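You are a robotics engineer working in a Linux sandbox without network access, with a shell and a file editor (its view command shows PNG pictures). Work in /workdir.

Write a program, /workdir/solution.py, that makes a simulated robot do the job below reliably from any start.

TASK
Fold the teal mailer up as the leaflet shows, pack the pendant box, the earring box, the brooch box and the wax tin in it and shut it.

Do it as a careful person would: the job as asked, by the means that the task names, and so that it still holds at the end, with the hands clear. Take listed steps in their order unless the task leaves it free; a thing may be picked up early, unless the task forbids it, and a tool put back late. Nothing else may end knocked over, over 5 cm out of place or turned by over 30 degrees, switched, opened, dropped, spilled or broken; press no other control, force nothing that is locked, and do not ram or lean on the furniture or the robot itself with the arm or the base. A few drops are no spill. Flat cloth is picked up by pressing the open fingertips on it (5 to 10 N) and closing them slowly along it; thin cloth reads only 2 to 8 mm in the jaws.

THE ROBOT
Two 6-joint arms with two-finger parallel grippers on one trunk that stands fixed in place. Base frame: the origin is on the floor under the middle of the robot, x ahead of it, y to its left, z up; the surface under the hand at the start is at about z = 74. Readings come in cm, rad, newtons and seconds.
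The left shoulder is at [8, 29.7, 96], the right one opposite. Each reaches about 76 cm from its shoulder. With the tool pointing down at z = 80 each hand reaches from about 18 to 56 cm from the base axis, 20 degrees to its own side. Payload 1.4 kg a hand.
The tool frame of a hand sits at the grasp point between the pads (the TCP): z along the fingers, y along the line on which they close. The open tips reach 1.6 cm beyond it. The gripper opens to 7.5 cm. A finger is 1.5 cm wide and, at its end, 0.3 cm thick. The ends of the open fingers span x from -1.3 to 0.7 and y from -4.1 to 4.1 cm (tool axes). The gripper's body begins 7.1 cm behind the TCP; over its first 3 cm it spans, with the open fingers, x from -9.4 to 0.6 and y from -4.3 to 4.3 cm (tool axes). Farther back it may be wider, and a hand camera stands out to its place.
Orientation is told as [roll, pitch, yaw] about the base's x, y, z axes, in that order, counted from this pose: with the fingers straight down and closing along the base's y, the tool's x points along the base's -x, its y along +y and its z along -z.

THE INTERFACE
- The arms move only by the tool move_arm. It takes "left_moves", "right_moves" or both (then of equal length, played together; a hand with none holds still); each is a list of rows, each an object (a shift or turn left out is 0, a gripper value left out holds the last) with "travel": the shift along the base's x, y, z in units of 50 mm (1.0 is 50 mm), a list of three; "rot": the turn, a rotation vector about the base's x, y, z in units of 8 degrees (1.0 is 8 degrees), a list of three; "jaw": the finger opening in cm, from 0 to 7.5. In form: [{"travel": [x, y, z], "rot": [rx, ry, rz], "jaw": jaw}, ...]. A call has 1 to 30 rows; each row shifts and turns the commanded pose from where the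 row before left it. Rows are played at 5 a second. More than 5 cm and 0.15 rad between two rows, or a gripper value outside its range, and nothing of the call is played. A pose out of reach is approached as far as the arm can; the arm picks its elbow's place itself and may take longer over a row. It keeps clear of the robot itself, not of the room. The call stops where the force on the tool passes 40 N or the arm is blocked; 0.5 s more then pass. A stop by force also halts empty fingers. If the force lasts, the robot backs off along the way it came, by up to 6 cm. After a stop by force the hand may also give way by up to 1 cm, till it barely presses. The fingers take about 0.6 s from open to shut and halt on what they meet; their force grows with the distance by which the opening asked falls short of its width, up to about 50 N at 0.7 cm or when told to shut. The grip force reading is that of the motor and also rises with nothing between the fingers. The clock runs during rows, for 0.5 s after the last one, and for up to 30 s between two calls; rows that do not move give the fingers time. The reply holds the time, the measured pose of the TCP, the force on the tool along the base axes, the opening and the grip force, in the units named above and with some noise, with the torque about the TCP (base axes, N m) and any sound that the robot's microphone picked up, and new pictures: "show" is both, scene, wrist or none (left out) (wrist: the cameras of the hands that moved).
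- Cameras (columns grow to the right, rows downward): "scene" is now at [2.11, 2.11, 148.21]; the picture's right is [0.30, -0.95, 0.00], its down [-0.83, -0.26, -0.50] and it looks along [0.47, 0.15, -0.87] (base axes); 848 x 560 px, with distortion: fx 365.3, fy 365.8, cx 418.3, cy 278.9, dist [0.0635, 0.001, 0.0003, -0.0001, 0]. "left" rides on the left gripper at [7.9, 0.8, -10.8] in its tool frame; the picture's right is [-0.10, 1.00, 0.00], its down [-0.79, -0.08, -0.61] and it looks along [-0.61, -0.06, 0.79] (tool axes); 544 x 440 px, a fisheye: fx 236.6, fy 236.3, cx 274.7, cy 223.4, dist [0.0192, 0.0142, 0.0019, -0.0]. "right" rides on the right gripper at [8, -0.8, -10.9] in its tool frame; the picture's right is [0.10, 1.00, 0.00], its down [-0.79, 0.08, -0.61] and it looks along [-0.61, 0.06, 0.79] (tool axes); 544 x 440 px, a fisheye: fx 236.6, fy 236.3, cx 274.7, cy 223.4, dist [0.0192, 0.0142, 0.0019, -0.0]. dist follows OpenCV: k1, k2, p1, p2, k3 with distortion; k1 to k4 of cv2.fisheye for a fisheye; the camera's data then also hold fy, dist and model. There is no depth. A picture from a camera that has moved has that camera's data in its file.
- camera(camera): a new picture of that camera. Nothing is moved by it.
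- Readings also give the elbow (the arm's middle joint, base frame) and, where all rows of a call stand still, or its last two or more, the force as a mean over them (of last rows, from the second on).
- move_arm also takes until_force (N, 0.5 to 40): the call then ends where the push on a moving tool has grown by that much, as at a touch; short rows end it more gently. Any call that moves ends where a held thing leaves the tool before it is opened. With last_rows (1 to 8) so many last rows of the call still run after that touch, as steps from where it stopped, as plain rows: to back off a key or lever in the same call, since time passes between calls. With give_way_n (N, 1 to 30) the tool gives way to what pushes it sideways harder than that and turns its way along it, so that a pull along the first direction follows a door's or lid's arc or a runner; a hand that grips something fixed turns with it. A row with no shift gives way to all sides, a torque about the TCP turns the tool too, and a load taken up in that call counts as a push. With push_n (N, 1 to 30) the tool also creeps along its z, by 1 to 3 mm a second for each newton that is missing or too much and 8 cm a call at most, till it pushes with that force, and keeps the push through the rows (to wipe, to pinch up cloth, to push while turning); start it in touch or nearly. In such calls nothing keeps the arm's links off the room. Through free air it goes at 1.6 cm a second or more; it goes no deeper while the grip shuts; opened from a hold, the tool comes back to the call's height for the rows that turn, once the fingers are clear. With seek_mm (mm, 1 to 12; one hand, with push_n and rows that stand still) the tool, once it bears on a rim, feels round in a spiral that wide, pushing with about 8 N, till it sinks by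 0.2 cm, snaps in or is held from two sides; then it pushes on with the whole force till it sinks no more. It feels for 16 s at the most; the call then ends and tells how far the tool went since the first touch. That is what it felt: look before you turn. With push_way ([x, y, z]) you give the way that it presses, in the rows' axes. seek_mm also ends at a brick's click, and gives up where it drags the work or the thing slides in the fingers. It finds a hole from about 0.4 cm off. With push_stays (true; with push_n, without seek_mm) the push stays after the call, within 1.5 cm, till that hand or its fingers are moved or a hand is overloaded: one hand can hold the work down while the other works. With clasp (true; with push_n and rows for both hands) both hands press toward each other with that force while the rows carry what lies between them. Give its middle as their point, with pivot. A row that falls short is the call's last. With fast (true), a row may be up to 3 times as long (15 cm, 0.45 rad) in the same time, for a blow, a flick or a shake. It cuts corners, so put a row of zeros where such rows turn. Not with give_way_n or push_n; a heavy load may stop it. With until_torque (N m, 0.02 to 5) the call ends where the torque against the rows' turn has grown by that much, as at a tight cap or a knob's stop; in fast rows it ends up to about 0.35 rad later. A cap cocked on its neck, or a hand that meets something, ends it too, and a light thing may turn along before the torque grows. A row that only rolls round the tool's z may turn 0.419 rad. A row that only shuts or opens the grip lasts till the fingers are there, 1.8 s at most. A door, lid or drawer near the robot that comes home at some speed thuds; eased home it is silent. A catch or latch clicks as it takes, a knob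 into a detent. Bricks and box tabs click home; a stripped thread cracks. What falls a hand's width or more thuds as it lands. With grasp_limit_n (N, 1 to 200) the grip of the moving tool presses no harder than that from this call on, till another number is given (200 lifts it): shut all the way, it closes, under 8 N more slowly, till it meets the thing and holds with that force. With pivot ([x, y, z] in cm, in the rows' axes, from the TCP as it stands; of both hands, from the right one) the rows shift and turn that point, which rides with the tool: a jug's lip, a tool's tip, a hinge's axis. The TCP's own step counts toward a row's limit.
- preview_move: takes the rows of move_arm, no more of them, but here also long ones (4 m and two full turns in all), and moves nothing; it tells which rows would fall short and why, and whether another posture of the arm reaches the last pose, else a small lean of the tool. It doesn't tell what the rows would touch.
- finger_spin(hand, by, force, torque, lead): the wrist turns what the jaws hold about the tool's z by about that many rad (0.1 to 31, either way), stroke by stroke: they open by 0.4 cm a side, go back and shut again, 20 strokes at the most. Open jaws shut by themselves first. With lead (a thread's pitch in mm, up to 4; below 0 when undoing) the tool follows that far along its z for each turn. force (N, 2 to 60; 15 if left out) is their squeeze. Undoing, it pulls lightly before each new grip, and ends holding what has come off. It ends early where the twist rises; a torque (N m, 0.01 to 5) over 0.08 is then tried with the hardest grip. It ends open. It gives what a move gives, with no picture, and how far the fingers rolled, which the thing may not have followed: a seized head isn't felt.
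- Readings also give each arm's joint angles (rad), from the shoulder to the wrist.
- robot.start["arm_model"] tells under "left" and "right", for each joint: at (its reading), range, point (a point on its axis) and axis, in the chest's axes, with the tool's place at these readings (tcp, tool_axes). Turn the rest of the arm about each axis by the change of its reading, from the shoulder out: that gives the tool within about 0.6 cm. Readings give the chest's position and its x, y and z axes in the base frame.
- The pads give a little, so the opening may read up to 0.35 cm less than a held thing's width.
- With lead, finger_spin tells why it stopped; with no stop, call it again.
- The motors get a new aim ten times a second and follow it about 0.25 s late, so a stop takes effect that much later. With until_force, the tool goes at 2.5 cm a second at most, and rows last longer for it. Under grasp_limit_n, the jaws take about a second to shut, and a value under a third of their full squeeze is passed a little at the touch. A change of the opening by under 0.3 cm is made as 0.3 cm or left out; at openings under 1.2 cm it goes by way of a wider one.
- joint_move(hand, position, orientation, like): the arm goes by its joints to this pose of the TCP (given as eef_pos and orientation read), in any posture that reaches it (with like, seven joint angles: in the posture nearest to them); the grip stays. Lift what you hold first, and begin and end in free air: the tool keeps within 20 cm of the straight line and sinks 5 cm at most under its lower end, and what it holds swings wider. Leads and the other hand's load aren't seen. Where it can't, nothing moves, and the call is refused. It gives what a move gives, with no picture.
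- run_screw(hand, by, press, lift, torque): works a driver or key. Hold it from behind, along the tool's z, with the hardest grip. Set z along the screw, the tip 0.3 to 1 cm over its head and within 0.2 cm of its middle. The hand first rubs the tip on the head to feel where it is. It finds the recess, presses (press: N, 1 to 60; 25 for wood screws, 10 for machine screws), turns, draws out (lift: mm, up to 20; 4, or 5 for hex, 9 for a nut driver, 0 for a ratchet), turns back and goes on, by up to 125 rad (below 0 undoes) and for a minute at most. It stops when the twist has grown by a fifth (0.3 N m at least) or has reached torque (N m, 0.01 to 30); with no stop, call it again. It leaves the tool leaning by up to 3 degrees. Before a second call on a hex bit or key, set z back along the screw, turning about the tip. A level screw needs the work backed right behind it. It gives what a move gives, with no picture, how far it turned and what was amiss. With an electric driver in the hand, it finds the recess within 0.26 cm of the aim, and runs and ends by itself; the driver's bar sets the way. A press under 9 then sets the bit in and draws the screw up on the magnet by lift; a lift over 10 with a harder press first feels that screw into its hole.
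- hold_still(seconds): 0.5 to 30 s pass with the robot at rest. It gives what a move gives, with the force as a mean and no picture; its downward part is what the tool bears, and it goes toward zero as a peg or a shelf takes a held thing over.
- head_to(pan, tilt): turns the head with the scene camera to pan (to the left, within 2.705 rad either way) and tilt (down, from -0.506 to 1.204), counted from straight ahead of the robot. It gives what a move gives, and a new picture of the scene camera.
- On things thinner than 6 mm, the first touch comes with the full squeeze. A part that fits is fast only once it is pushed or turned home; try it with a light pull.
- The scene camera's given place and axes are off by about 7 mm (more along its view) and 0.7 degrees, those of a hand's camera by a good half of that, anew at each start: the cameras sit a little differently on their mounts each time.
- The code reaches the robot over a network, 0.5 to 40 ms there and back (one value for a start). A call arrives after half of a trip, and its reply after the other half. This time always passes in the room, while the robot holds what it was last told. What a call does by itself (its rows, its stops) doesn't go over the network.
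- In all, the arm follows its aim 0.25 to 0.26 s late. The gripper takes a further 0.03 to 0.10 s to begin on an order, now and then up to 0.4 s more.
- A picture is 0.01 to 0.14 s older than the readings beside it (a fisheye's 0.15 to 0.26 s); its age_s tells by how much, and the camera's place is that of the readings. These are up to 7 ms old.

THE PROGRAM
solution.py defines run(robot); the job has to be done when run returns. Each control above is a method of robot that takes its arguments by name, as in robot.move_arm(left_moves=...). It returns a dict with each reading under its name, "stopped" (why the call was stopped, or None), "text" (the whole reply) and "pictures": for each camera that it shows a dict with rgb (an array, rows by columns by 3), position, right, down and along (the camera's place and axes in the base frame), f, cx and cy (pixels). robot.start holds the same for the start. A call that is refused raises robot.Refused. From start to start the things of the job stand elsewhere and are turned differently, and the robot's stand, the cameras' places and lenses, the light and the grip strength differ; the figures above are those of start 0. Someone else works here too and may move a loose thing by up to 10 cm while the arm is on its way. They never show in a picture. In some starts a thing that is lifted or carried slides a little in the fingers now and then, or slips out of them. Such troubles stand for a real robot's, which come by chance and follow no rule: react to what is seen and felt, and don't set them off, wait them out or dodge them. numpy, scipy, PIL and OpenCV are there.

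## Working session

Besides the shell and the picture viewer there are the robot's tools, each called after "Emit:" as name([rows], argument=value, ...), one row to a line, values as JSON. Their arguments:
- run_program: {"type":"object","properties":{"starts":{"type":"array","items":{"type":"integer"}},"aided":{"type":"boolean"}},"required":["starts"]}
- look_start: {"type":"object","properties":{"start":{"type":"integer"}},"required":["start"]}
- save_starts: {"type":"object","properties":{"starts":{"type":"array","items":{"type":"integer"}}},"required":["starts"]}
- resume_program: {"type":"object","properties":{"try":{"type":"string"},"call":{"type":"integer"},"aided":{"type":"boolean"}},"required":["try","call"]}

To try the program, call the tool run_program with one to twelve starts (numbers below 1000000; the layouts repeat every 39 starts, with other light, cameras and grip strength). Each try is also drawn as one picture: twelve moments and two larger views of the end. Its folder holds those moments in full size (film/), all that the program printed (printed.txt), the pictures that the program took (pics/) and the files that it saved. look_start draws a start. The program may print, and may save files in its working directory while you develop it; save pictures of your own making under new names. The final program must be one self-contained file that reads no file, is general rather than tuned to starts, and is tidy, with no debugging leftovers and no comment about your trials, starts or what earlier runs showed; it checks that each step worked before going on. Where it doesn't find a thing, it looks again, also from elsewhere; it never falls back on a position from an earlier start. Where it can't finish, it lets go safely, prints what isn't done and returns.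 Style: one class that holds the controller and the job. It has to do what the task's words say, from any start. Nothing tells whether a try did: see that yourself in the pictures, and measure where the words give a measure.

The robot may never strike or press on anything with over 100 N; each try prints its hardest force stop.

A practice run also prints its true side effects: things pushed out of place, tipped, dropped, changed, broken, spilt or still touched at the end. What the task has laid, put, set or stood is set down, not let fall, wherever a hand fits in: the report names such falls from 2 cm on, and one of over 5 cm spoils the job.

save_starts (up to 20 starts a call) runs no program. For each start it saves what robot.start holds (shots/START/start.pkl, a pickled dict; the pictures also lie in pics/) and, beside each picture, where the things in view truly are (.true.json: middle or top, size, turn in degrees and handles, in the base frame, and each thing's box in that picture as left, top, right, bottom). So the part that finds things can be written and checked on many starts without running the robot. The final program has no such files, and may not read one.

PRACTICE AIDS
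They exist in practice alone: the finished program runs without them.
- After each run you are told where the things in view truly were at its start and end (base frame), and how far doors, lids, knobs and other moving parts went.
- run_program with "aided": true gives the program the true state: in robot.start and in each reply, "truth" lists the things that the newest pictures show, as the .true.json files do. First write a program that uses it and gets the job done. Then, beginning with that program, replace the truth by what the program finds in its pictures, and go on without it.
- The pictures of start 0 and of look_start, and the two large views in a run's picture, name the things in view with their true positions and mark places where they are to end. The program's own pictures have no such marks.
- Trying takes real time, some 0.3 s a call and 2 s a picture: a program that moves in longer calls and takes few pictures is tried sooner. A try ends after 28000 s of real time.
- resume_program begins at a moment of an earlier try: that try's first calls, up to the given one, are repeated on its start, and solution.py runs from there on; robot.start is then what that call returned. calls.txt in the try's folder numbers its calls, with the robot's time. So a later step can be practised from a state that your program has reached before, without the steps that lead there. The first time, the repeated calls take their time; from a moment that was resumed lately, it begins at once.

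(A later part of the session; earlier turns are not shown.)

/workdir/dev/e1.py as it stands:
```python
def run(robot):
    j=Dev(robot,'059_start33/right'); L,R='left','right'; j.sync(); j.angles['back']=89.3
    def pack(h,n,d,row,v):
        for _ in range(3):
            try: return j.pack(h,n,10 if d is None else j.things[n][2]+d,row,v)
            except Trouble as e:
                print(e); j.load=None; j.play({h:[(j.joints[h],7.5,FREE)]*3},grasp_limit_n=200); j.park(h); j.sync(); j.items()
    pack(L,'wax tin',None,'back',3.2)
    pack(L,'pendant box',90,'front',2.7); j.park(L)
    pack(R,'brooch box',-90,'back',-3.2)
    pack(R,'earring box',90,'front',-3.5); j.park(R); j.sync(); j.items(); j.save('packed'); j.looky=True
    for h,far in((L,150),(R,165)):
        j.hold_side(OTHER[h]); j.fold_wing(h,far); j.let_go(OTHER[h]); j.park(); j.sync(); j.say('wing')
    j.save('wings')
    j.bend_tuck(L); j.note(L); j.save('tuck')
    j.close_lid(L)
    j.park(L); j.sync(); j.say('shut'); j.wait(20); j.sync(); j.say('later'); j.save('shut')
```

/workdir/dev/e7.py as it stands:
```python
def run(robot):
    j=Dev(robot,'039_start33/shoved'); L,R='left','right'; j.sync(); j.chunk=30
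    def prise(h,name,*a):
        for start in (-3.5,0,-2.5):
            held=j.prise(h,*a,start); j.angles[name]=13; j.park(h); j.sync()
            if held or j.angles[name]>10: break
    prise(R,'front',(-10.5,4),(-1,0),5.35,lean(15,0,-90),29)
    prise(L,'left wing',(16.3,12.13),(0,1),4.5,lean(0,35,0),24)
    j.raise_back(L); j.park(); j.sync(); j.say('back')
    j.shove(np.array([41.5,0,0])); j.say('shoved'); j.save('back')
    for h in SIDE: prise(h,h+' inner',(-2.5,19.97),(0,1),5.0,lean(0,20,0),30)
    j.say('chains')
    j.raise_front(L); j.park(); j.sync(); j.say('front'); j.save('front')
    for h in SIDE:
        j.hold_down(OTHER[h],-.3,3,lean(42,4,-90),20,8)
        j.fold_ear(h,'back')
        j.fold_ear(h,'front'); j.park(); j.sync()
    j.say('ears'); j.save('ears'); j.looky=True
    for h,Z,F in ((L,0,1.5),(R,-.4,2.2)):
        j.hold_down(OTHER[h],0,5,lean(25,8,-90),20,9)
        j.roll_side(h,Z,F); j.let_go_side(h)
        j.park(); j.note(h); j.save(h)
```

Emit:
resume_program(try="059_start33", call=296, aided=true)

```text
start 33: the program ran to its end; ended at 819 s after 119 calls; force stops 0; side effects: none; picture: runs/061_start33/film.png
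truly, at the start (base frame, cm): teal mailer middle [42.1, 2.7, 74.1], turned -84.0 degrees; pendant box middle [45.8, 27.1, 74.9], turned -30.0 degrees; teal mailer inside top [42.5, 2.7, 74.3], turned -84.0 degrees; earring box middle [59.0, -16.9, 74.9], turned -66.0 degrees; brooch box middle [55.1, -24.2, 74.9], turned 57.0 degrees; wax tin middle [47.3, 19.7, 74.8], turned -55.0 degrees; teal mailer right front ear middle [35.5, -8.7, 74.1], turned to -0.0 degrees (shut 90.0, open 0.0); teal mailer right outer wall middle [43.2, -8.8, 74.1], turned to -0.0 degrees (shut 90.0, open 0.0); teal mailer front wall middle [34.4, 1.9, 74.1], turned to 0.0 degrees (shut 90.0, open 0.0); teal mailer right wall top middle [43.5, -11.7, 74.1], turned to -0.0 degrees (shut 90.0, open 0.0); teal mailer right inner wall middle [43.8, -14.6, 74.1], turned to -0.0 degrees (shut 90.0, open 0.0); teal mailer right back ear middle [50.8, -7.2, 74.1], turned to 0.0 degrees (shut 90.0, open 0.0); teal mailer left front ear middle [33.5, 12.6, 74.1], turned to -0.0 degrees (shut 90.0, open 0.0); teal mailer back wall middle [49.9, 3.4, 74.1], turned to -0.0 degrees (shut 90.0, open 0.0); teal mailer left outer wall middle [41.0, 14.1, 74.1], turned to -0.0 degrees (shut 90.0, open 0.0); teal mailer right lid wing middle [58.5, -5.4, 74.1], turned to 0.0 degrees (shut 90.0, open 0.0)
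truly, at the end (base frame, cm): teal mailer middle [42.8, -0.9, 74.1], turned -96.0 degrees; pendant box middle [41.6, 1.6, 75.2], turned -96.0 degrees; teal mailer inside top [43.2, -0.9, 74.3], turned -96.0 degrees; brooch box middle [45.0, -4.2, 75.2], turned 84.0 degrees; wax tin middle [45.6, 1.7, 75.1], turned -79.0 degrees; teal mailer right wall top middle [41.9, -9.3, 79.4], turned to 92.1 degrees (shut 90.0, open 0.0); teal mailer right outer wall middle [41.9, -9.7, 76.8], turned to 89.5 degrees (shut 90.0, open 0.0); teal mailer right inner wall middle [41.9, -8.9, 76.9], turned to 87.1 degrees (shut 90.0, open 0.0); teal mailer right lid wing middle [42.0, -8.6, 77.3], turned to 88.8 degrees (shut 90.0, open 0.0); teal mailer left wall top middle [43.8, 7.6, 79.4], turned to 90.8 degrees (shut 90.0, open 0.0); teal mailer left outer wall middle [43.8, 7.9, 76.8], turned to 89.5 degrees (shut 90.0, open 0.0); teal mailer left inner wall middle [43.7, 7.2, 76.9], turned to 88.4 degrees (shut 90.0, open 0.0); teal mailer left lid wing middle [43.7, 6.8, 77.3], turned to 88.8 degrees (shut 90.0, open 0.0); teal mailer front wall middle [37.7, -0.3, 76.8], turned to 89.1 degrees (shut 90.0, open 0.0); teal mailer tuck flap middle [38.0, -0.3, 76.7], turned to 88.2 degrees (shut 90.0, open 0.0); teal mailer lid middle [42.9, -0.9, 79.2], turned to 91.3 degrees (shut 90.0, open 0.0)
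truly, parts that move: teal mailer right front ear turns from 90 (shut) to 0 (open) degrees: -0 at the start, -0 to -0 on the way, -0 at the end; teal mailer right outer wall turns from 90 (shut) to 0 (open) degrees: -0 at the start, -0 to 90.4 on the way, 89.5 at the end; teal mailer front wall turns from 90 (shut) to 0 (open) degrees: 0 at the start, 0 to 89.5 on the way, 89.1 at the end; teal mailer right wall top turns from 90 (shut) to 0 (open) degrees: -0 at the start, -0 to 95 on the way, 92.1 at the end; teal mailer right inner wall turns from 90 (shut) to 0 (open) degrees: -0 at the start, -0 to 87.1 on the way, 87.1 at the end; teal mailer right back ear turns from 90 (shut) to 0 (open) degrees: 0 at the start, 0 to 0 on the way, 0 at the end; teal mailer left front ear turns from 90 (shut) to 0 (open) degrees: -0 at the start, -0 to -0 on the way, -0 at the end; teal mailer back wall turns from 90 (shut) to 0 (open) degrees: -0 at the start, -0 to 91.5 on the way, 91.4 at the end
/16  
  [305] l [1.9 2.9 1.1] g3.6/15  
  [311] l [-0.5 28.1  0.7] g5.5/17  
  [315] l [-1.8  2.4  1. ] g5.5/16  
  [322] r [15.6 21.5  0.9] g4.7/17  
  [326] r [2.2 3.1 1.2] g4.7/17  
  [332] r [19.1 13.5  0.8] g3.9/17  
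  [336] r [-1.5  3.4  1.1] g3.9/17  
  items pend [-1.5  2.3  1.2] -90 t0 earr [-2.1 -3.4  1.2] -90 t0 broo [ 2.5 -3.1  1.2] 90 t0 wax  [2.6 2.8 1.1] -72 t0
== saved packed call 341 t 675.0
  [346] l [3.4 4.9 9.7] g0.0/41 lid=-2.6 Lwing=137.0  | hold [-1.4  9.   3.4] [-0.  1.  6.] 42.6 -1.4 -9.0
  [348] l [3.4 4.9 9.6] g0.0/41   | hold [-1.4  9.   3.4] [0. 1. 6.]
wing [354] back=89.5 lid=-1.4 Louter=89.5 Router=89.5 Ltop=92.7 Rtop=92.4 Linner=86.5 Rinner=86.9 Lwing=79.6 P [42.6 -1.4 -9.3]
  [359] r [4.4 4.8 9.8] g0.0/44 Ltop=92.4 Rtop=92.3 Linner=88.1 Lwing=79.6 Rwing=149.0  | hold [-1.5  8.8  3.3] [-0.  0.  9.] 43.1 -1.0 -8.0
  [361] r [4.4 4.8 9.8] g0.0/45   | hold [-1.5  8.8  3.3] [-1.  1.  9.]
wing [367] front=89.3 Louter=89.5 Router=89.5 Ltop=90.9 Rtop=92.2 Linner=88.3 Rinner=87.0 Lwing=79.6 Rwing=87.0 P [43.1 -1.  -7.6]
== saved wings call 368 t 743.7
  [373] l [ 3.9  0.7 15.7] g0.2/25 lid=3.4 tuck=78.7 Rwing=87.0  43.4 -1.0 -8.0
  [377] l [ 0.2  0.7 19.8] g3.0/0 back=89.9 lid=1.3 tuck=44.0 
== saved tuck call 378 t 765.6
  [381] l [ 3.9  1.3 17.7] g2.6/0 lid=3.4 tuck=48.7 
  [383] l [ 3.8  1.3 16.7] g2.6/0 lid=6.0 tuck=58.5 
  [385] l [ 3.2  1.3 15.7] g2.6/0 lid=8.1 tuck=80.7 
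  [387] l [ 3.   1.3 14.7] g2.6/1 tuck=105.4 
  [389] l [ 3.   1.2 14.2] g2.6/0 lid=10.9 tuck=118.2 
  [391] l [ 1.6  1.1 13.5] g2.6/0 lid=13.6 tuck=124.1 Ltop=90.8 
  [393] l [-0.2  1.1 12.5] g2.7/2 back=91.5 lid=27.1 
  [395] l [-1.9  1.2 10.9] g2.7/4 lid=42.2 tuck=120.2 Lwing=86.8 
  [397] l [-3.3  1.1  9.1] g2.7/3 lid=57.5 tuck=115.5 
  [399] l [-3.8  1.2  7.9] g2.7/3 lid=65.7 tuck=112.3 Rinner=87.1 
  [401] l [-4.   1.2  7.1] g2.7/2 lid=71.6 tuck=110.2 
  [403] l [-5.2  1.3  7.2] g5.1/1 tuck=101.8 
  [405] l [-5.4  1.4  6.5] g5.1/0 lid=79.2 tuck=98.6 Lwing=88.5 
  [407] l [-5.6  1.4  5.4] g5.1/1 lid=87.0 tuck=92.5 Rwing=88.7  43.1 -1.0 -7.0
  [409] l [-6.1  1.6  4.7] g5.1/0 lid=91.2 tuck=88.3  42.8 -0.9 -6.0
shut [412] front=89.1 back=91.0 lid=91.3 tuck=88.2 Louter=89.5 Router=89.5 Ltop=90.8 Rtop=92.1 Linner=88.4 Rinner=87.1 Lwing=88.8 Rwing=88.8 P [42.8 -0.9 -6.3]
later [414] front=89.1 back=91.0 lid=91.3 tuck=88.2 Louter=89.5 Router=89.5 Ltop=90.8 Rtop=92.1 Linner=88.4 Rinner=87.1 Lwing=88.8 Rwing=88.8 P [42.8 -0.9 -6.3]
== saved shut call 415 t 819.3
```

View /workdir/runs/061_start33/film.png

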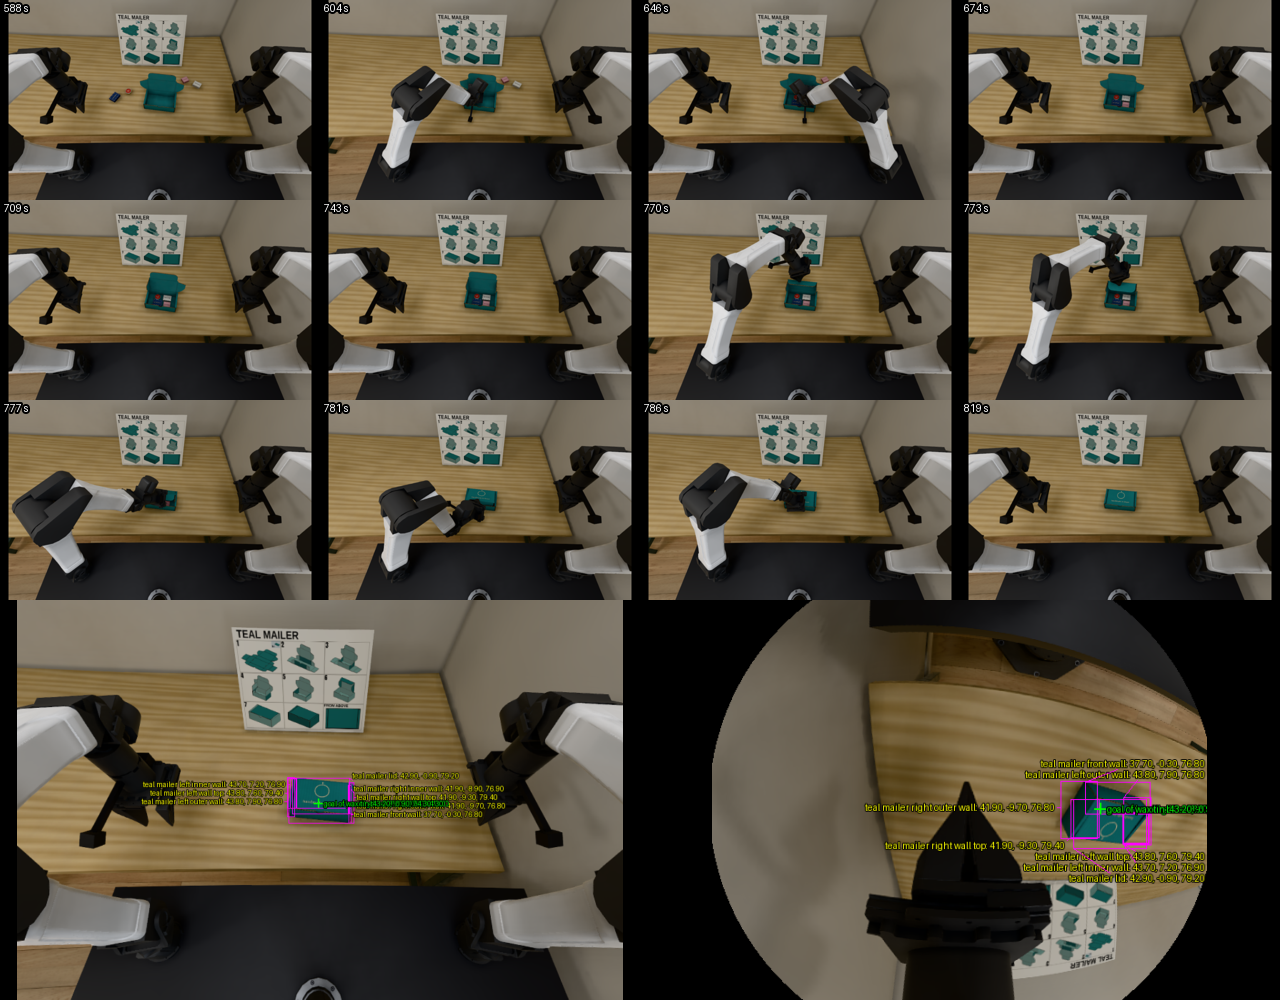

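```bash
cd /workdir; grep -n "heard" runs/061_start33/printed.txt; head -5 runs/061_start33/printed.txt; mkdir -p bak; tar czf bak/dev_061.tgz dev
```

```text
  [301] l [ 4.2 20.5  0.7] g3.6/16  
  [305] l [1.9 2.9 1.1] g3.6/15  
  [311] l [-0.5 28.1  0.7] g5.5/17  
  [315] l [-1.8  2.4  1. ] g5.5/16  
  [322] r [15.6 21.5  0.9] g4.7/17  
```

```bash
cd /workdir/dev; ls; wc -l p*.py devtail.py e1.py e7.py; cat p1_head.py
```

```text
cam.py
d.sh
devtail.py
dry.py
e1.py
e2.py
e3.py
e4.py
e5.py
e6.py
e7.py
e8.py
e9.py
geo.py
job.py
kin.py
lib0.py
mk.sh
p1_head.py
p2_arm.py
p3_cal.py
p5_move.py
p6_fold.py
p7_pack.py
p8_shut.py
sheet.py
t1.py
vis0.py
vis1.py
  200 p1_head.py
  222 p2_arm.py
  175 p3_cal.py
   82 p5_move.py
  209 p6_fold.py
   34 p7_pack.py
   62 p8_shut.py
   95 devtail.py
   17 e1.py
   22 e7.py
 1118 total
"""Folds the teal mailer up, packs the four things in it and shuts it.

Lengths are in cm and angles in degrees, joint angles in rad. The mailer's frame has its origin
on the table under the middle of the floor panel, u toward the lid and v to the left. Strokes
are written for the left hand and mirrored for the right one.
"""
import re
from itertools import product

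import cv2
import numpy as np
from scipy.optimize import least_squares
from scipy.spatial import cKDTree
from scipy.spatial.transform import Rotation

TABLE = 74.0
CARD = 0.3
SIDE = {'left': 1, 'right': -1}
OTHER = {'left': 'right', 'right': 'left'}
JOINTS = [0, 1, 3, 4, 5, 6]
DOWN = np.diag([-1.0, 1.0, -1.0])       # the tool's axes with the fingers straight down
TIP = np.array([0.2, 0.0, 1.6])         # between the fingertips, in the tool's frame
FREE = np.zeros(6)                      # a push: force, and torque about the TCP
STIFFNESS = np.array([15000, 25000, 14000, 1400, 1400, 670])     # of the joints, in N cm per rad
PLATE = np.array([(16.5, y, z) for y in range(-40, 41, 2) for z in (81.5, 84, 87)])     # the robot's own front edge

# The mailer's left half: name -> (parent, hinge runs along, hinge's place, outline when flat).
CUT = {
    'floor': (None, None, 0, [(-5.15, 8.83), (5.15, 8.83)]),
    'front': ('floor', 'v', -5.15, [(-9.4, 0), (-9.55, 0.55), (-9.95, 0.95), (-10.5, 1.1), (-10.5, 8.5), (-5.15, 8.5)]),
    'back': ('floor', 'v', 5.15, [(5.15, 8.5), (10.47, 8.5)]),
    'lid': ('back', 'v', 10.47, [(10.47, 7.72), (20.43, 7.72)]),
    'tuck': ('lid', 'v', 20.43, [(20.43, 7.27), (23.2, 7.27), (24.1, 7.0), (24.8, 6.3), (25.1, 5.3)]),
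    'front ear': ('front', 'u', 8.5, [(-10.37, 8.5), (-10.13, 10.85), (-8.7, 13.2), (-5.8, 13.2), (-5.5, 12.9), (-5.5, 8.5)]),
    'back ear': ('back', 'u', 8.5, [(5.5, 8.5), (5.5, 12.9), (5.8, 13.2), (8.7, 13.2), (10.13, 10.85), (10.37, 8.5)]),
    'outer': ('floor', 'u', 8.83, [(-5.28, 8.83), (-5.28, 14.14), (5.28, 14.14), (5.28, 8.83)]),
    'top': ('outer', 'u', 14.14, [(-4.97, 14.14), (-4.93, 14.81), (4.93, 14.81), (4.97, 14.14)]),
    'inner': ('top', 'u', 14.81, [(-4.93, 14.81), (-4.63, 19.97), (4.63, 19.97), (4.93, 14.81)]),
    'wing': ('lid', 'u', 7.72, [(10.7, 7.72), (10.75, 8.4), (11.5, 9.4), (12.3, 10.3), (13.1, 11.05), (14.1, 11.7),
                                (15.2, 12.13), (18.3, 12.13), (19.85, 7.72)]),
}

THINGS = {'pendant box': (5.6, 4.0, 1.8), 'earring box': (4.0, 3.6, 1.8), 'brooch box': (4.8, 3.6, 1.8), 'wax tin': (3.8, 3.8, 1.7)}
ROWS = {'back': (2.4, 43, 0.6), 'front': (-1.8, 27, 0.1)}      # in the mailer: u, the hand's pitch, fingertips before the middle


class Trouble(Exception):
    """A step did not work and cannot be mended."""


def spin(vector):
    """The rotation matrix of a rotation vector in rad."""
    angle = np.linalg.norm(vector)
    if angle < 1e-12:
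        return np.eye(3)
    x, y, z = np.asarray(vector) / angle
    k = np.array([[0, -z, y], [z, 0, -x], [-y, x, 0]])
    return np.eye(3) + np.sin(angle) * k + (1 - np.cos(angle)) * k @ k


def rx(a):
    return spin([np.radians(a), 0, 0])


def ry(a):
    return spin([0, np.radians(a), 0])


def rz(a):
    return spin([0, 0, np.radians(a)])


def cos(a):
    return np.cos(np.radians(a))


def sin(a):
    return np.sin(np.radians(a))


def turn_between(start, end):
    return Rotation.from_matrix(end @ start.T).as_rotvec()


def upright(matrix):
    """The rotation nearest to a matrix of rounded figures."""
    u, _, vt = np.linalg.svd(matrix)
    return u @ vt


def lean(out=0, ahead=0, turn=0):
    """The left hand's axes: turned about its fingers, then with the wrist toward the robot, then outward."""
    return rx(-out) @ ry(-ahead) @ rz(turn) @ DOWN


def lowest(axes, y=0):
    """The lowest point of a fingertip in the tool's frame, for the left hand with these axes."""
    return TIP - np.array([0.5, 0.15, 0]) * np.clip(10 * axes[2], -1, 1) + [0, y, 0]


def make_panels():
    """All panels: name -> (parent, point on the hinge, axis that folds it up, anticlockwise outline)."""
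    panels = {}
    for name, (parent, along, place, half) in CUT.items():
        half = np.array(half, float)
        if along == 'u':
            shapes = {f'{hand} {name}': (parent if parent in panels else f'{hand} {parent}', [0, s * place, CARD / 2],
                                         [s, 0, 0], half * [1, s]) for hand, s in SIDE.items()}
        else:
            whole = np.vstack([half, (half[half[:, 1] > 0] * [1, -1])[::-1]])
            shapes = {name: (parent, [place, 0, CARD / 2], [0, -np.sign(place), 0], whole)}
        for key, (parent, point, axis, outline) in shapes.items():
            if cv2.contourArea(outline.astype(np.float32), oriented=True) < 0:
                outline = outline[::-1]
            panels[key] = (parent, np.array(point, float), np.array(axis, float), outline)
    return panels


PANELS = make_panels()


def make_edges():
    """Points along the card's cut edges and creases: panel, place when flat, outward normal, whether cut."""
    names, points, normals = [], [], []
    for name, (_, _, _, outline) in PANELS.items():
        for a, b in zip(outline, np.roll(outline, -1, 0)):
            length = np.linalg.norm(b - a)
            count = int(length / 0.5)
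            for k in range(count):
                names.append(name)
                points.append(a + (b - a) * (k + 0.5) / count)
                normals.append([(b - a)[1] / length, -(b - a)[0] / length])
    cut = [all(cv2.pointPolygonTest(p[3].astype(np.float32), tuple(point + 0.5 * np.array(normal)), False) < 0
               for p in PANELS.values()) for point, normal in zip(points, normals)]
    flat = np.zeros((len(names), 1))
    return np.array(names), np.hstack([points, flat]), np.hstack([normals, flat]), np.array(cut)


EDGE_PANEL, EDGE_POINT, EDGE_NORMAL, EDGE_CUT = make_edges()


def fold(angles):
    """Every panel's rotation and shift from its flat place, for the given crease angles."""
    poses = {None: (np.eye(3), np.zeros(3))}
    for name, (parent, point, axis, _) in PANELS.items():
        rot, shift = poses[parent]
        turn = spin(axis * np.radians(angles.get(name, 0)))
        poses[name] = (rot @ turn, shift + rot @ (point - turn @ point))
    return poses


def frame(place):
    """Rotation and origin of a frame on the table, given as x, y and turn."""
    return rz(place[2]), np.array([place[0], place[1], TABLE])


def project(picture, points, eye=None):
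    """Pixels of points in the base frame, seen from eye (place and axes) or from the picture's own."""
    place, axes = eye or picture['eye']
    local = (np.asarray(points, float) - place) @ axes
    x, y, z = local[..., 0], local[..., 1], local[..., 2]
    k = picture['dist']
    if picture['model'] == 'fisheye':
        r = np.hypot(x, y)
        t = np.arctan2(r, z)
        scale = t * (1 + t**2 * (k[0] + t**2 * (k[1] + t**2 * (k[2] + t**2 * k[3])))) / np.maximum(r, 1e-9)
        a, b = x * scale, y * scale
    else:
        x, y = x / z, y / z
        r2 = x * x + y * y
        scale = 1 + r2 * (k[0] + r2 * (k[1] + r2 * k[4]))
        a = x * scale + 2 * k[2] * x * y + k[3] * (r2 + 2 * x * x)
        b = y * scale + k[2] * (r2 + 2 * y * y) + 2 * k[3] * x * y
    return np.stack([picture['cx'] + picture['f'] * a, picture['cy'] + picture['fy'] * b], -1)


def sample(image, pixels):
    pixels = pixels.astype(np.float32)
    return cv2.remap(image, pixels[..., 0], pixels[..., 1], cv2.INTER_LINEAR)


def card_points(angles):
    """The points along all the card's edges in the mailer's frame, for the given crease angles."""
    points = EDGE_POINT + [0, 0, CARD / 2]
    for name, (rot, shift) in fold(angles).items():
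        points[EDGE_PANEL == name] = points[EDGE_PANEL == name] @ rot.T + shift
    return points


def grazes(pose, points, margin):
    """Whether a hand in this pose comes that near to any of the points."""
    x, y, z = ((points - pose[0]) @ pose[1]).T
    depth = TIP[2] - z
    wide = np.where(depth > 7, 4.5, (pose[2] or 0) / 2 + 0.25 + 0.25 * depth)
    hand = ((depth > -margin) & (depth < 26) & (x < 0.7 + margin) & (np.abs(y) < wide + margin)
            & (-x < np.minimum(0.3 + 1.2 * depth, 9.5) + margin))
    camera = np.linalg.norm([x - 8, y, z + 11], axis=0) < 2.5 + margin
    return (hand | camera | (np.linalg.norm([x + 4.4, y, z + 20], axis=0) < 8.5 + margin)).any()
```

```bash
cd /workdir/dev; cat p2_arm.py
```

```text
class Job:
    def __init__(self, robot):
        self.robot = robot
        self.reading = robot.start
        self.arm = {hand: self.arm_model(hand) for hand in SIDE}
        self.flaws = {hand: np.zeros(15) for hand in SIDE}      # joint zeros, shoulder shift, camera mount
        self.scene_flaws = np.zeros(6)
        self.aim, self.joints, self.push = {}, {}, {}
        for hand in SIDE:
            self.take_aim(hand)
        self.place = None                                       # the mailer's x, y and turn
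        self.angles = dict.fromkeys(list(PANELS)[1:], 0.0)
        self.things = {}                                        # name -> x, y and turn
        self.load = None                                        # the thing being carried
        self.leaflet = np.zeros((0, 3))                         # points along its foot

    # ---- the arms ----

    def arm_model(self, hand):
        start = self.robot.start
        model = start['arm_model'][hand]
        chest, axes = np.array(start['chest position']), np.array(start['chest axes']).T
        axis = np.array(model['axis'])[JOINTS] @ axes.T
        return {'at': np.array(model['at'])[JOINTS], 'range': np.array(model['range'])[JOINTS],
                'point': np.array(model['point'])[JOINTS] @ axes.T + chest,
                'axis': axis / np.linalg.norm(axis, axis=1)[:, None],
                'tcp': axes @ model['tcp'] + chest, 'tool': upright(axes @ np.array(model['tool_axes']).T)}

    def forward(self, hand, q):
        """The TCP, the tool's axes and each joint's point and axis at these joint angles."""
        arm = self.arm[hand]
        rot, shift, points, axes = np.eye(3), np.zeros(3), [], []
        for point, axis, angle in zip(arm['point'], arm['axis'], q - arm['at']):
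            points.append(rot @ point + shift)
            axes.append(rot @ axis)
            turn = spin(axis * angle)
            rot, shift = rot @ turn, shift + rot @ (point - turn @ point)
        return rot @ arm['tcp'] + shift, rot @ arm['tool'], np.array(points), np.array(axes)

    def inverse(self, hand, tcp, rot, seed=None):
        """The joint readings that truly give this pose, and how far they stay from the joints' ends."""
        arm, flaws = self.arm[hand], self.flaws[hand]
        zeros, tcp = np.radians(flaws[:6]), tcp - flaws[6:9]
        if seed is None:
            away = tcp - arm['point'][0]
            q = np.array([np.arctan2(away[1], away[0]) * arm['axis'][0][2], 0.9, 1.5, 0.6, 1.57, 0])
            x = self.forward(hand, q)[1].T @ rot[:, 0]
            q[5] = np.arctan2(x[1], x[0]) * np.sign(arm['axis'][5] @ arm['tool'][:, 2])
        else:
            q = seed + zeros
        for _ in range(40):
            at, axes_at, points, axes = self.forward(hand, q)
            miss = np.r_[tcp - at, 20 * turn_between(axes_at, rot)]
            if np.linalg.norm(miss) < 0.005:
                break
            jacobian = np.vstack([np.cross(axes, at - points).T, 20 * axes.T])
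            step = np.linalg.solve(jacobian.T @ jacobian + 0.3 * np.eye(6), jacobian.T @ miss)
            q = q + step * min(1, 0.5 / np.abs(step).max())
        q = q - zeros
        spare = min((q - arm['range'][:, 0]).min(), (arm['range'][:, 1] - q).min())
        return q, spare if np.linalg.norm(miss) < 0.05 else -1.0

    def read_joints(self, hand):
        return np.array(self.reading[f'{hand}_joint angles'])[JOINTS]

    def read_pose(self, hand):
        rot = Rotation.from_euler('xyz', self.reading[f'{hand}_orientation']).as_matrix() @ DOWN
        return np.array(self.reading[f'{hand}_eef_pos'], float), rot

    def true_pose(self, hand, q, flaws=None):
        flaws = self.flaws[hand] if flaws is None else flaws
        tcp, rot, _, _ = self.forward(hand, q + np.radians(flaws[:6]))
        return tcp + flaws[6:9], rot

    def take_aim(self, hand):
        """After a stop, the arm is aimed at where it stands."""
        self.aim[hand], self.joints[hand], self.push[hand] = self.read_pose(hand), self.read_joints(hand), FREE

    def hand_pose(self, hand):
        """The TCP and the tool's axes as they truly are now."""
        q = self.read_joints(hand)
        tcp, rot = self.true_pose(hand, q)
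        return tcp + self.read_pose(hand)[0] - self.forward(hand, q)[0], rot

    def play(self, paths, **options):
        """Plays lists of (joint angles, jaw, push), one for each hand that moves.

        The joints are springs, so a push is made by aiming them beyond their angles by its torque.
        """
        length = max(len(path) for path in paths.values())
        for first in range(0, length, 30):
            moves = {}
            for hand, path in paths.items():
                rows = moves[f'{hand}_moves'] = []
                for k in range(first, min(first + 30, length)):
                    q, jaw, push = path[min(k, len(path) - 1)]
                    tcp, rot, points, axes = self.forward(hand, q)
                    torques = np.cross(axes, tcp - points) @ push[:3] + axes @ push[3:]
                    tcp, rot = self.forward(hand, q + torques / STIFFNESS)[:2]
                    rows.append({'travel': ((tcp - self.aim[hand][0]) / 5).tolist(),
                                 'rot': (np.degrees(turn_between(self.aim[hand][1], rot)) / 8).tolist()})
                    if jaw is not None:
                        rows[-1]['jaw'] = float(jaw)
                    self.aim[hand], self.joints[hand], self.push[hand] = (tcp, rot), q, push
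            self.reading = self.robot.move_arm(**moves, **options)
            stopped = self.reading['stopped']
            if stopped and 'left the tool' in stopped and not self.load:
                # Only card has slid between the fingers: press again, and go on from that row.
                first += int(re.search(r'row (\d+)', stopped)[1])
                for hand in SIDE:
                    path = paths.get(hand, [(self.joints[hand], None, self.push[hand])])
                    q, jaw, push = path[min(first, len(path)) - 1]
                    paths[hand] = [(q, jaw, k * push) for k in (0, 0.25, 0.5, 0.75, 1)] + path[first:]
                    self.aim[hand] = self.read_pose(hand)
                return self.play(paths, **options)
            if stopped or 'out of reach' in self.reading['text']:
                for hand in SIDE if stopped else paths:
                    self.take_aim(hand)
                raise Trouble(f'a move was cut short ({stopped or "out of reach"})')

    def line(self, hand, poses, step, start=None):
        """A path along straight lines through poses (TCP, axes, jaw, push), step cm a row."""
        q, _, push = start or (self.joints[hand], None, self.push[hand])
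        tcp, rot = self.true_pose(hand, q)
        path = []
        for goal, axes, jaw, force in poses:
            turn = turn_between(rot, axes)
            begin, end = tcp + rot @ TIP, goal + axes @ TIP
            count = int(max(1, np.ceil(np.linalg.norm(end - begin) / step - 0.01),
                            np.ceil(np.linalg.norm(turn) / 0.12 + np.linalg.norm((force - push)[:3]) / 4)))
            for k in np.arange(1, count + 1) / count:
                now = spin(turn * k) @ rot
                q, spare = self.inverse(hand, begin + (end - begin) * k - now @ TIP, now, q)
                if spare < 0:
                    raise Trouble(f'the {hand} hand cannot reach {np.round(end)}')
                path.append((q, jaw, push + (force - push) * k))
            tcp, rot, push = goal, axes, force
        return path

    def swing(self, hand, start, goal, height, jaw):
        """A path by the joints from one set of angles to another, with the fingertips kept that far over the table."""
        fine = [self.forward(hand, start + (goal - start) * k)[:2] for k in np.linspace(0, 1, 11)]
        count = 1 + int(10 * max(max(np.linalg.norm(b[0] - a[0]) / 3.5, np.linalg.norm(turn_between(a[1], b[1])) / 0.135)
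                                 for a, b in zip(fine, fine[1:])))
        path = []
        for k in np.arange(1, count + 1) / count:
            q = start + (goal - start) * k
            tcp, rot = self.true_pose(hand, q)
            sag = TABLE + height - (tcp + rot @ TIP)[2]
            if sag > 0.3:
                raised, spare = self.inverse(hand, tcp + [0, 0, sag], rot, q)
                q = raised if spare > 0 else q
            path.append((q, jaw, FREE))
        return path

    def to_base(self, hand, point, axes, jaw=None, force=(0, 0, 0), finger=TIP, place=None):
        """The pose that puts a point of the hand at a point of the mailer's frame, mirrored for the right hand."""
        mirror = np.diag([1.0, SIDE[hand], 1.0])
        rot, origin = frame(self.place if place is None else place)
        axes = rot @ mirror @ axes @ mirror
        arm, force = axes @ mirror @ finger, rot @ mirror @ force
        return origin + rot @ mirror @ point - arm, axes, jaw, np.r_[force, np.cross(arm, force)]

    def where(self, hand, finger=TIP):
        """Where a point of the hand is in the mailer's frame, mirrored for the right hand."""
        mirror = np.diag([1.0, SIDE[hand], 1.0])
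        rot, origin = frame(self.place)
        tcp, axes = self.hand_pose(hand)
        return mirror @ rot.T @ (tcp + axes @ mirror @ finger - origin)

    def follow(self, hand, poses, step=1.0, **options):
        self.play({hand: self.line(hand, poses, step)}, **options)

    def stroke(self, hand, stops, step=1.0, finger=TIP, **options):
        """Moves through stops (point, axes, and if need be jaw and force) of the mailer's frame."""
        self.follow(hand, [self.to_base(hand, *stop, finger=finger) for stop in stops], step, **options)

    def above(self, hand, tcp, rot, height):
        """The pose over this one with the fingertips that high, drawn toward the shoulder as far as its reach asks."""
        up = max(0, TABLE + height - (tcp + rot @ TIP)[2])
        home = (self.arm[hand]['point'][0] - tcp) * [1, 1, 0]
        for back in (0, 1, 2, 3.5, 5, 7, 10):
            over = tcp + [0, 0, up] + back * home / np.linalg.norm(home)
            q, spare = self.inverse(hand, over, rot)
            if spare > 0.02:
                return (over, rot, None, FREE), q
        raise Trouble(f'the {hand} hand cannot reach over {np.round(tcp)}')

    def travel(self, hand, pose, height=8.0):
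        """Eases off, goes up to a free height, over to a pose and down to it."""
        here = self.true_pose(hand, self.joints[hand])
        eased = [(*here, None, FREE)] if self.push[hand].any() else []
        path = self.line(hand, eased + [self.above(hand, *here, height)[0]], 2.5)
        path += self.swing(hand, path[-1][0], self.above(hand, *pose[:2], height)[1], height, pose[2])
        path += self.line(hand, [pose], 2.0, path[-1])
        self.play({hand: path})

    def reach(self, hand, point, axes, jaw=0, height=8.0, finger=TIP):
        self.travel(hand, self.to_base(hand, point, axes, jaw, finger=finger), height)

    def bear(self, hand, pressing, force):
        """Touches down gently and presses until the arm reads that force. Gives the push that does it."""
        push = force / 3
        self.follow(hand, [pressing(k * push) for k in (0, 0.3, 0.6, 0.6, 1)], 0.3)
        push += np.clip((force - self.reading[f'{hand}_force'][2]) / 1.3, -push, 0.6 * force)
        self.follow(hand, [pressing(push)])
        return push

    def hold_down(self, hand, u, v, axes, force, height=4.0):
        """Pins the card to the table with the shut fingertips."""
        finger = lowest(axes)
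        self.reach(hand, [u, v, 1.2], axes, 0, height, finger)
        self.bear(hand, lambda push: self.to_base(hand, [u, v, CARD + 0.05], axes, 0, [0, 0, -push], finger), force)

    def park(self, *hands):
        """Takes the hands out of the way, to their own sides."""
        for hand in hands or SIDE:
            self.travel(hand, (np.array([28, 34 * SIDE[hand], TABLE + 21]), DOWN, None, FREE), 12)

    def wait(self, seconds):
        self.reading = self.robot.hold_still(seconds=seconds)
```

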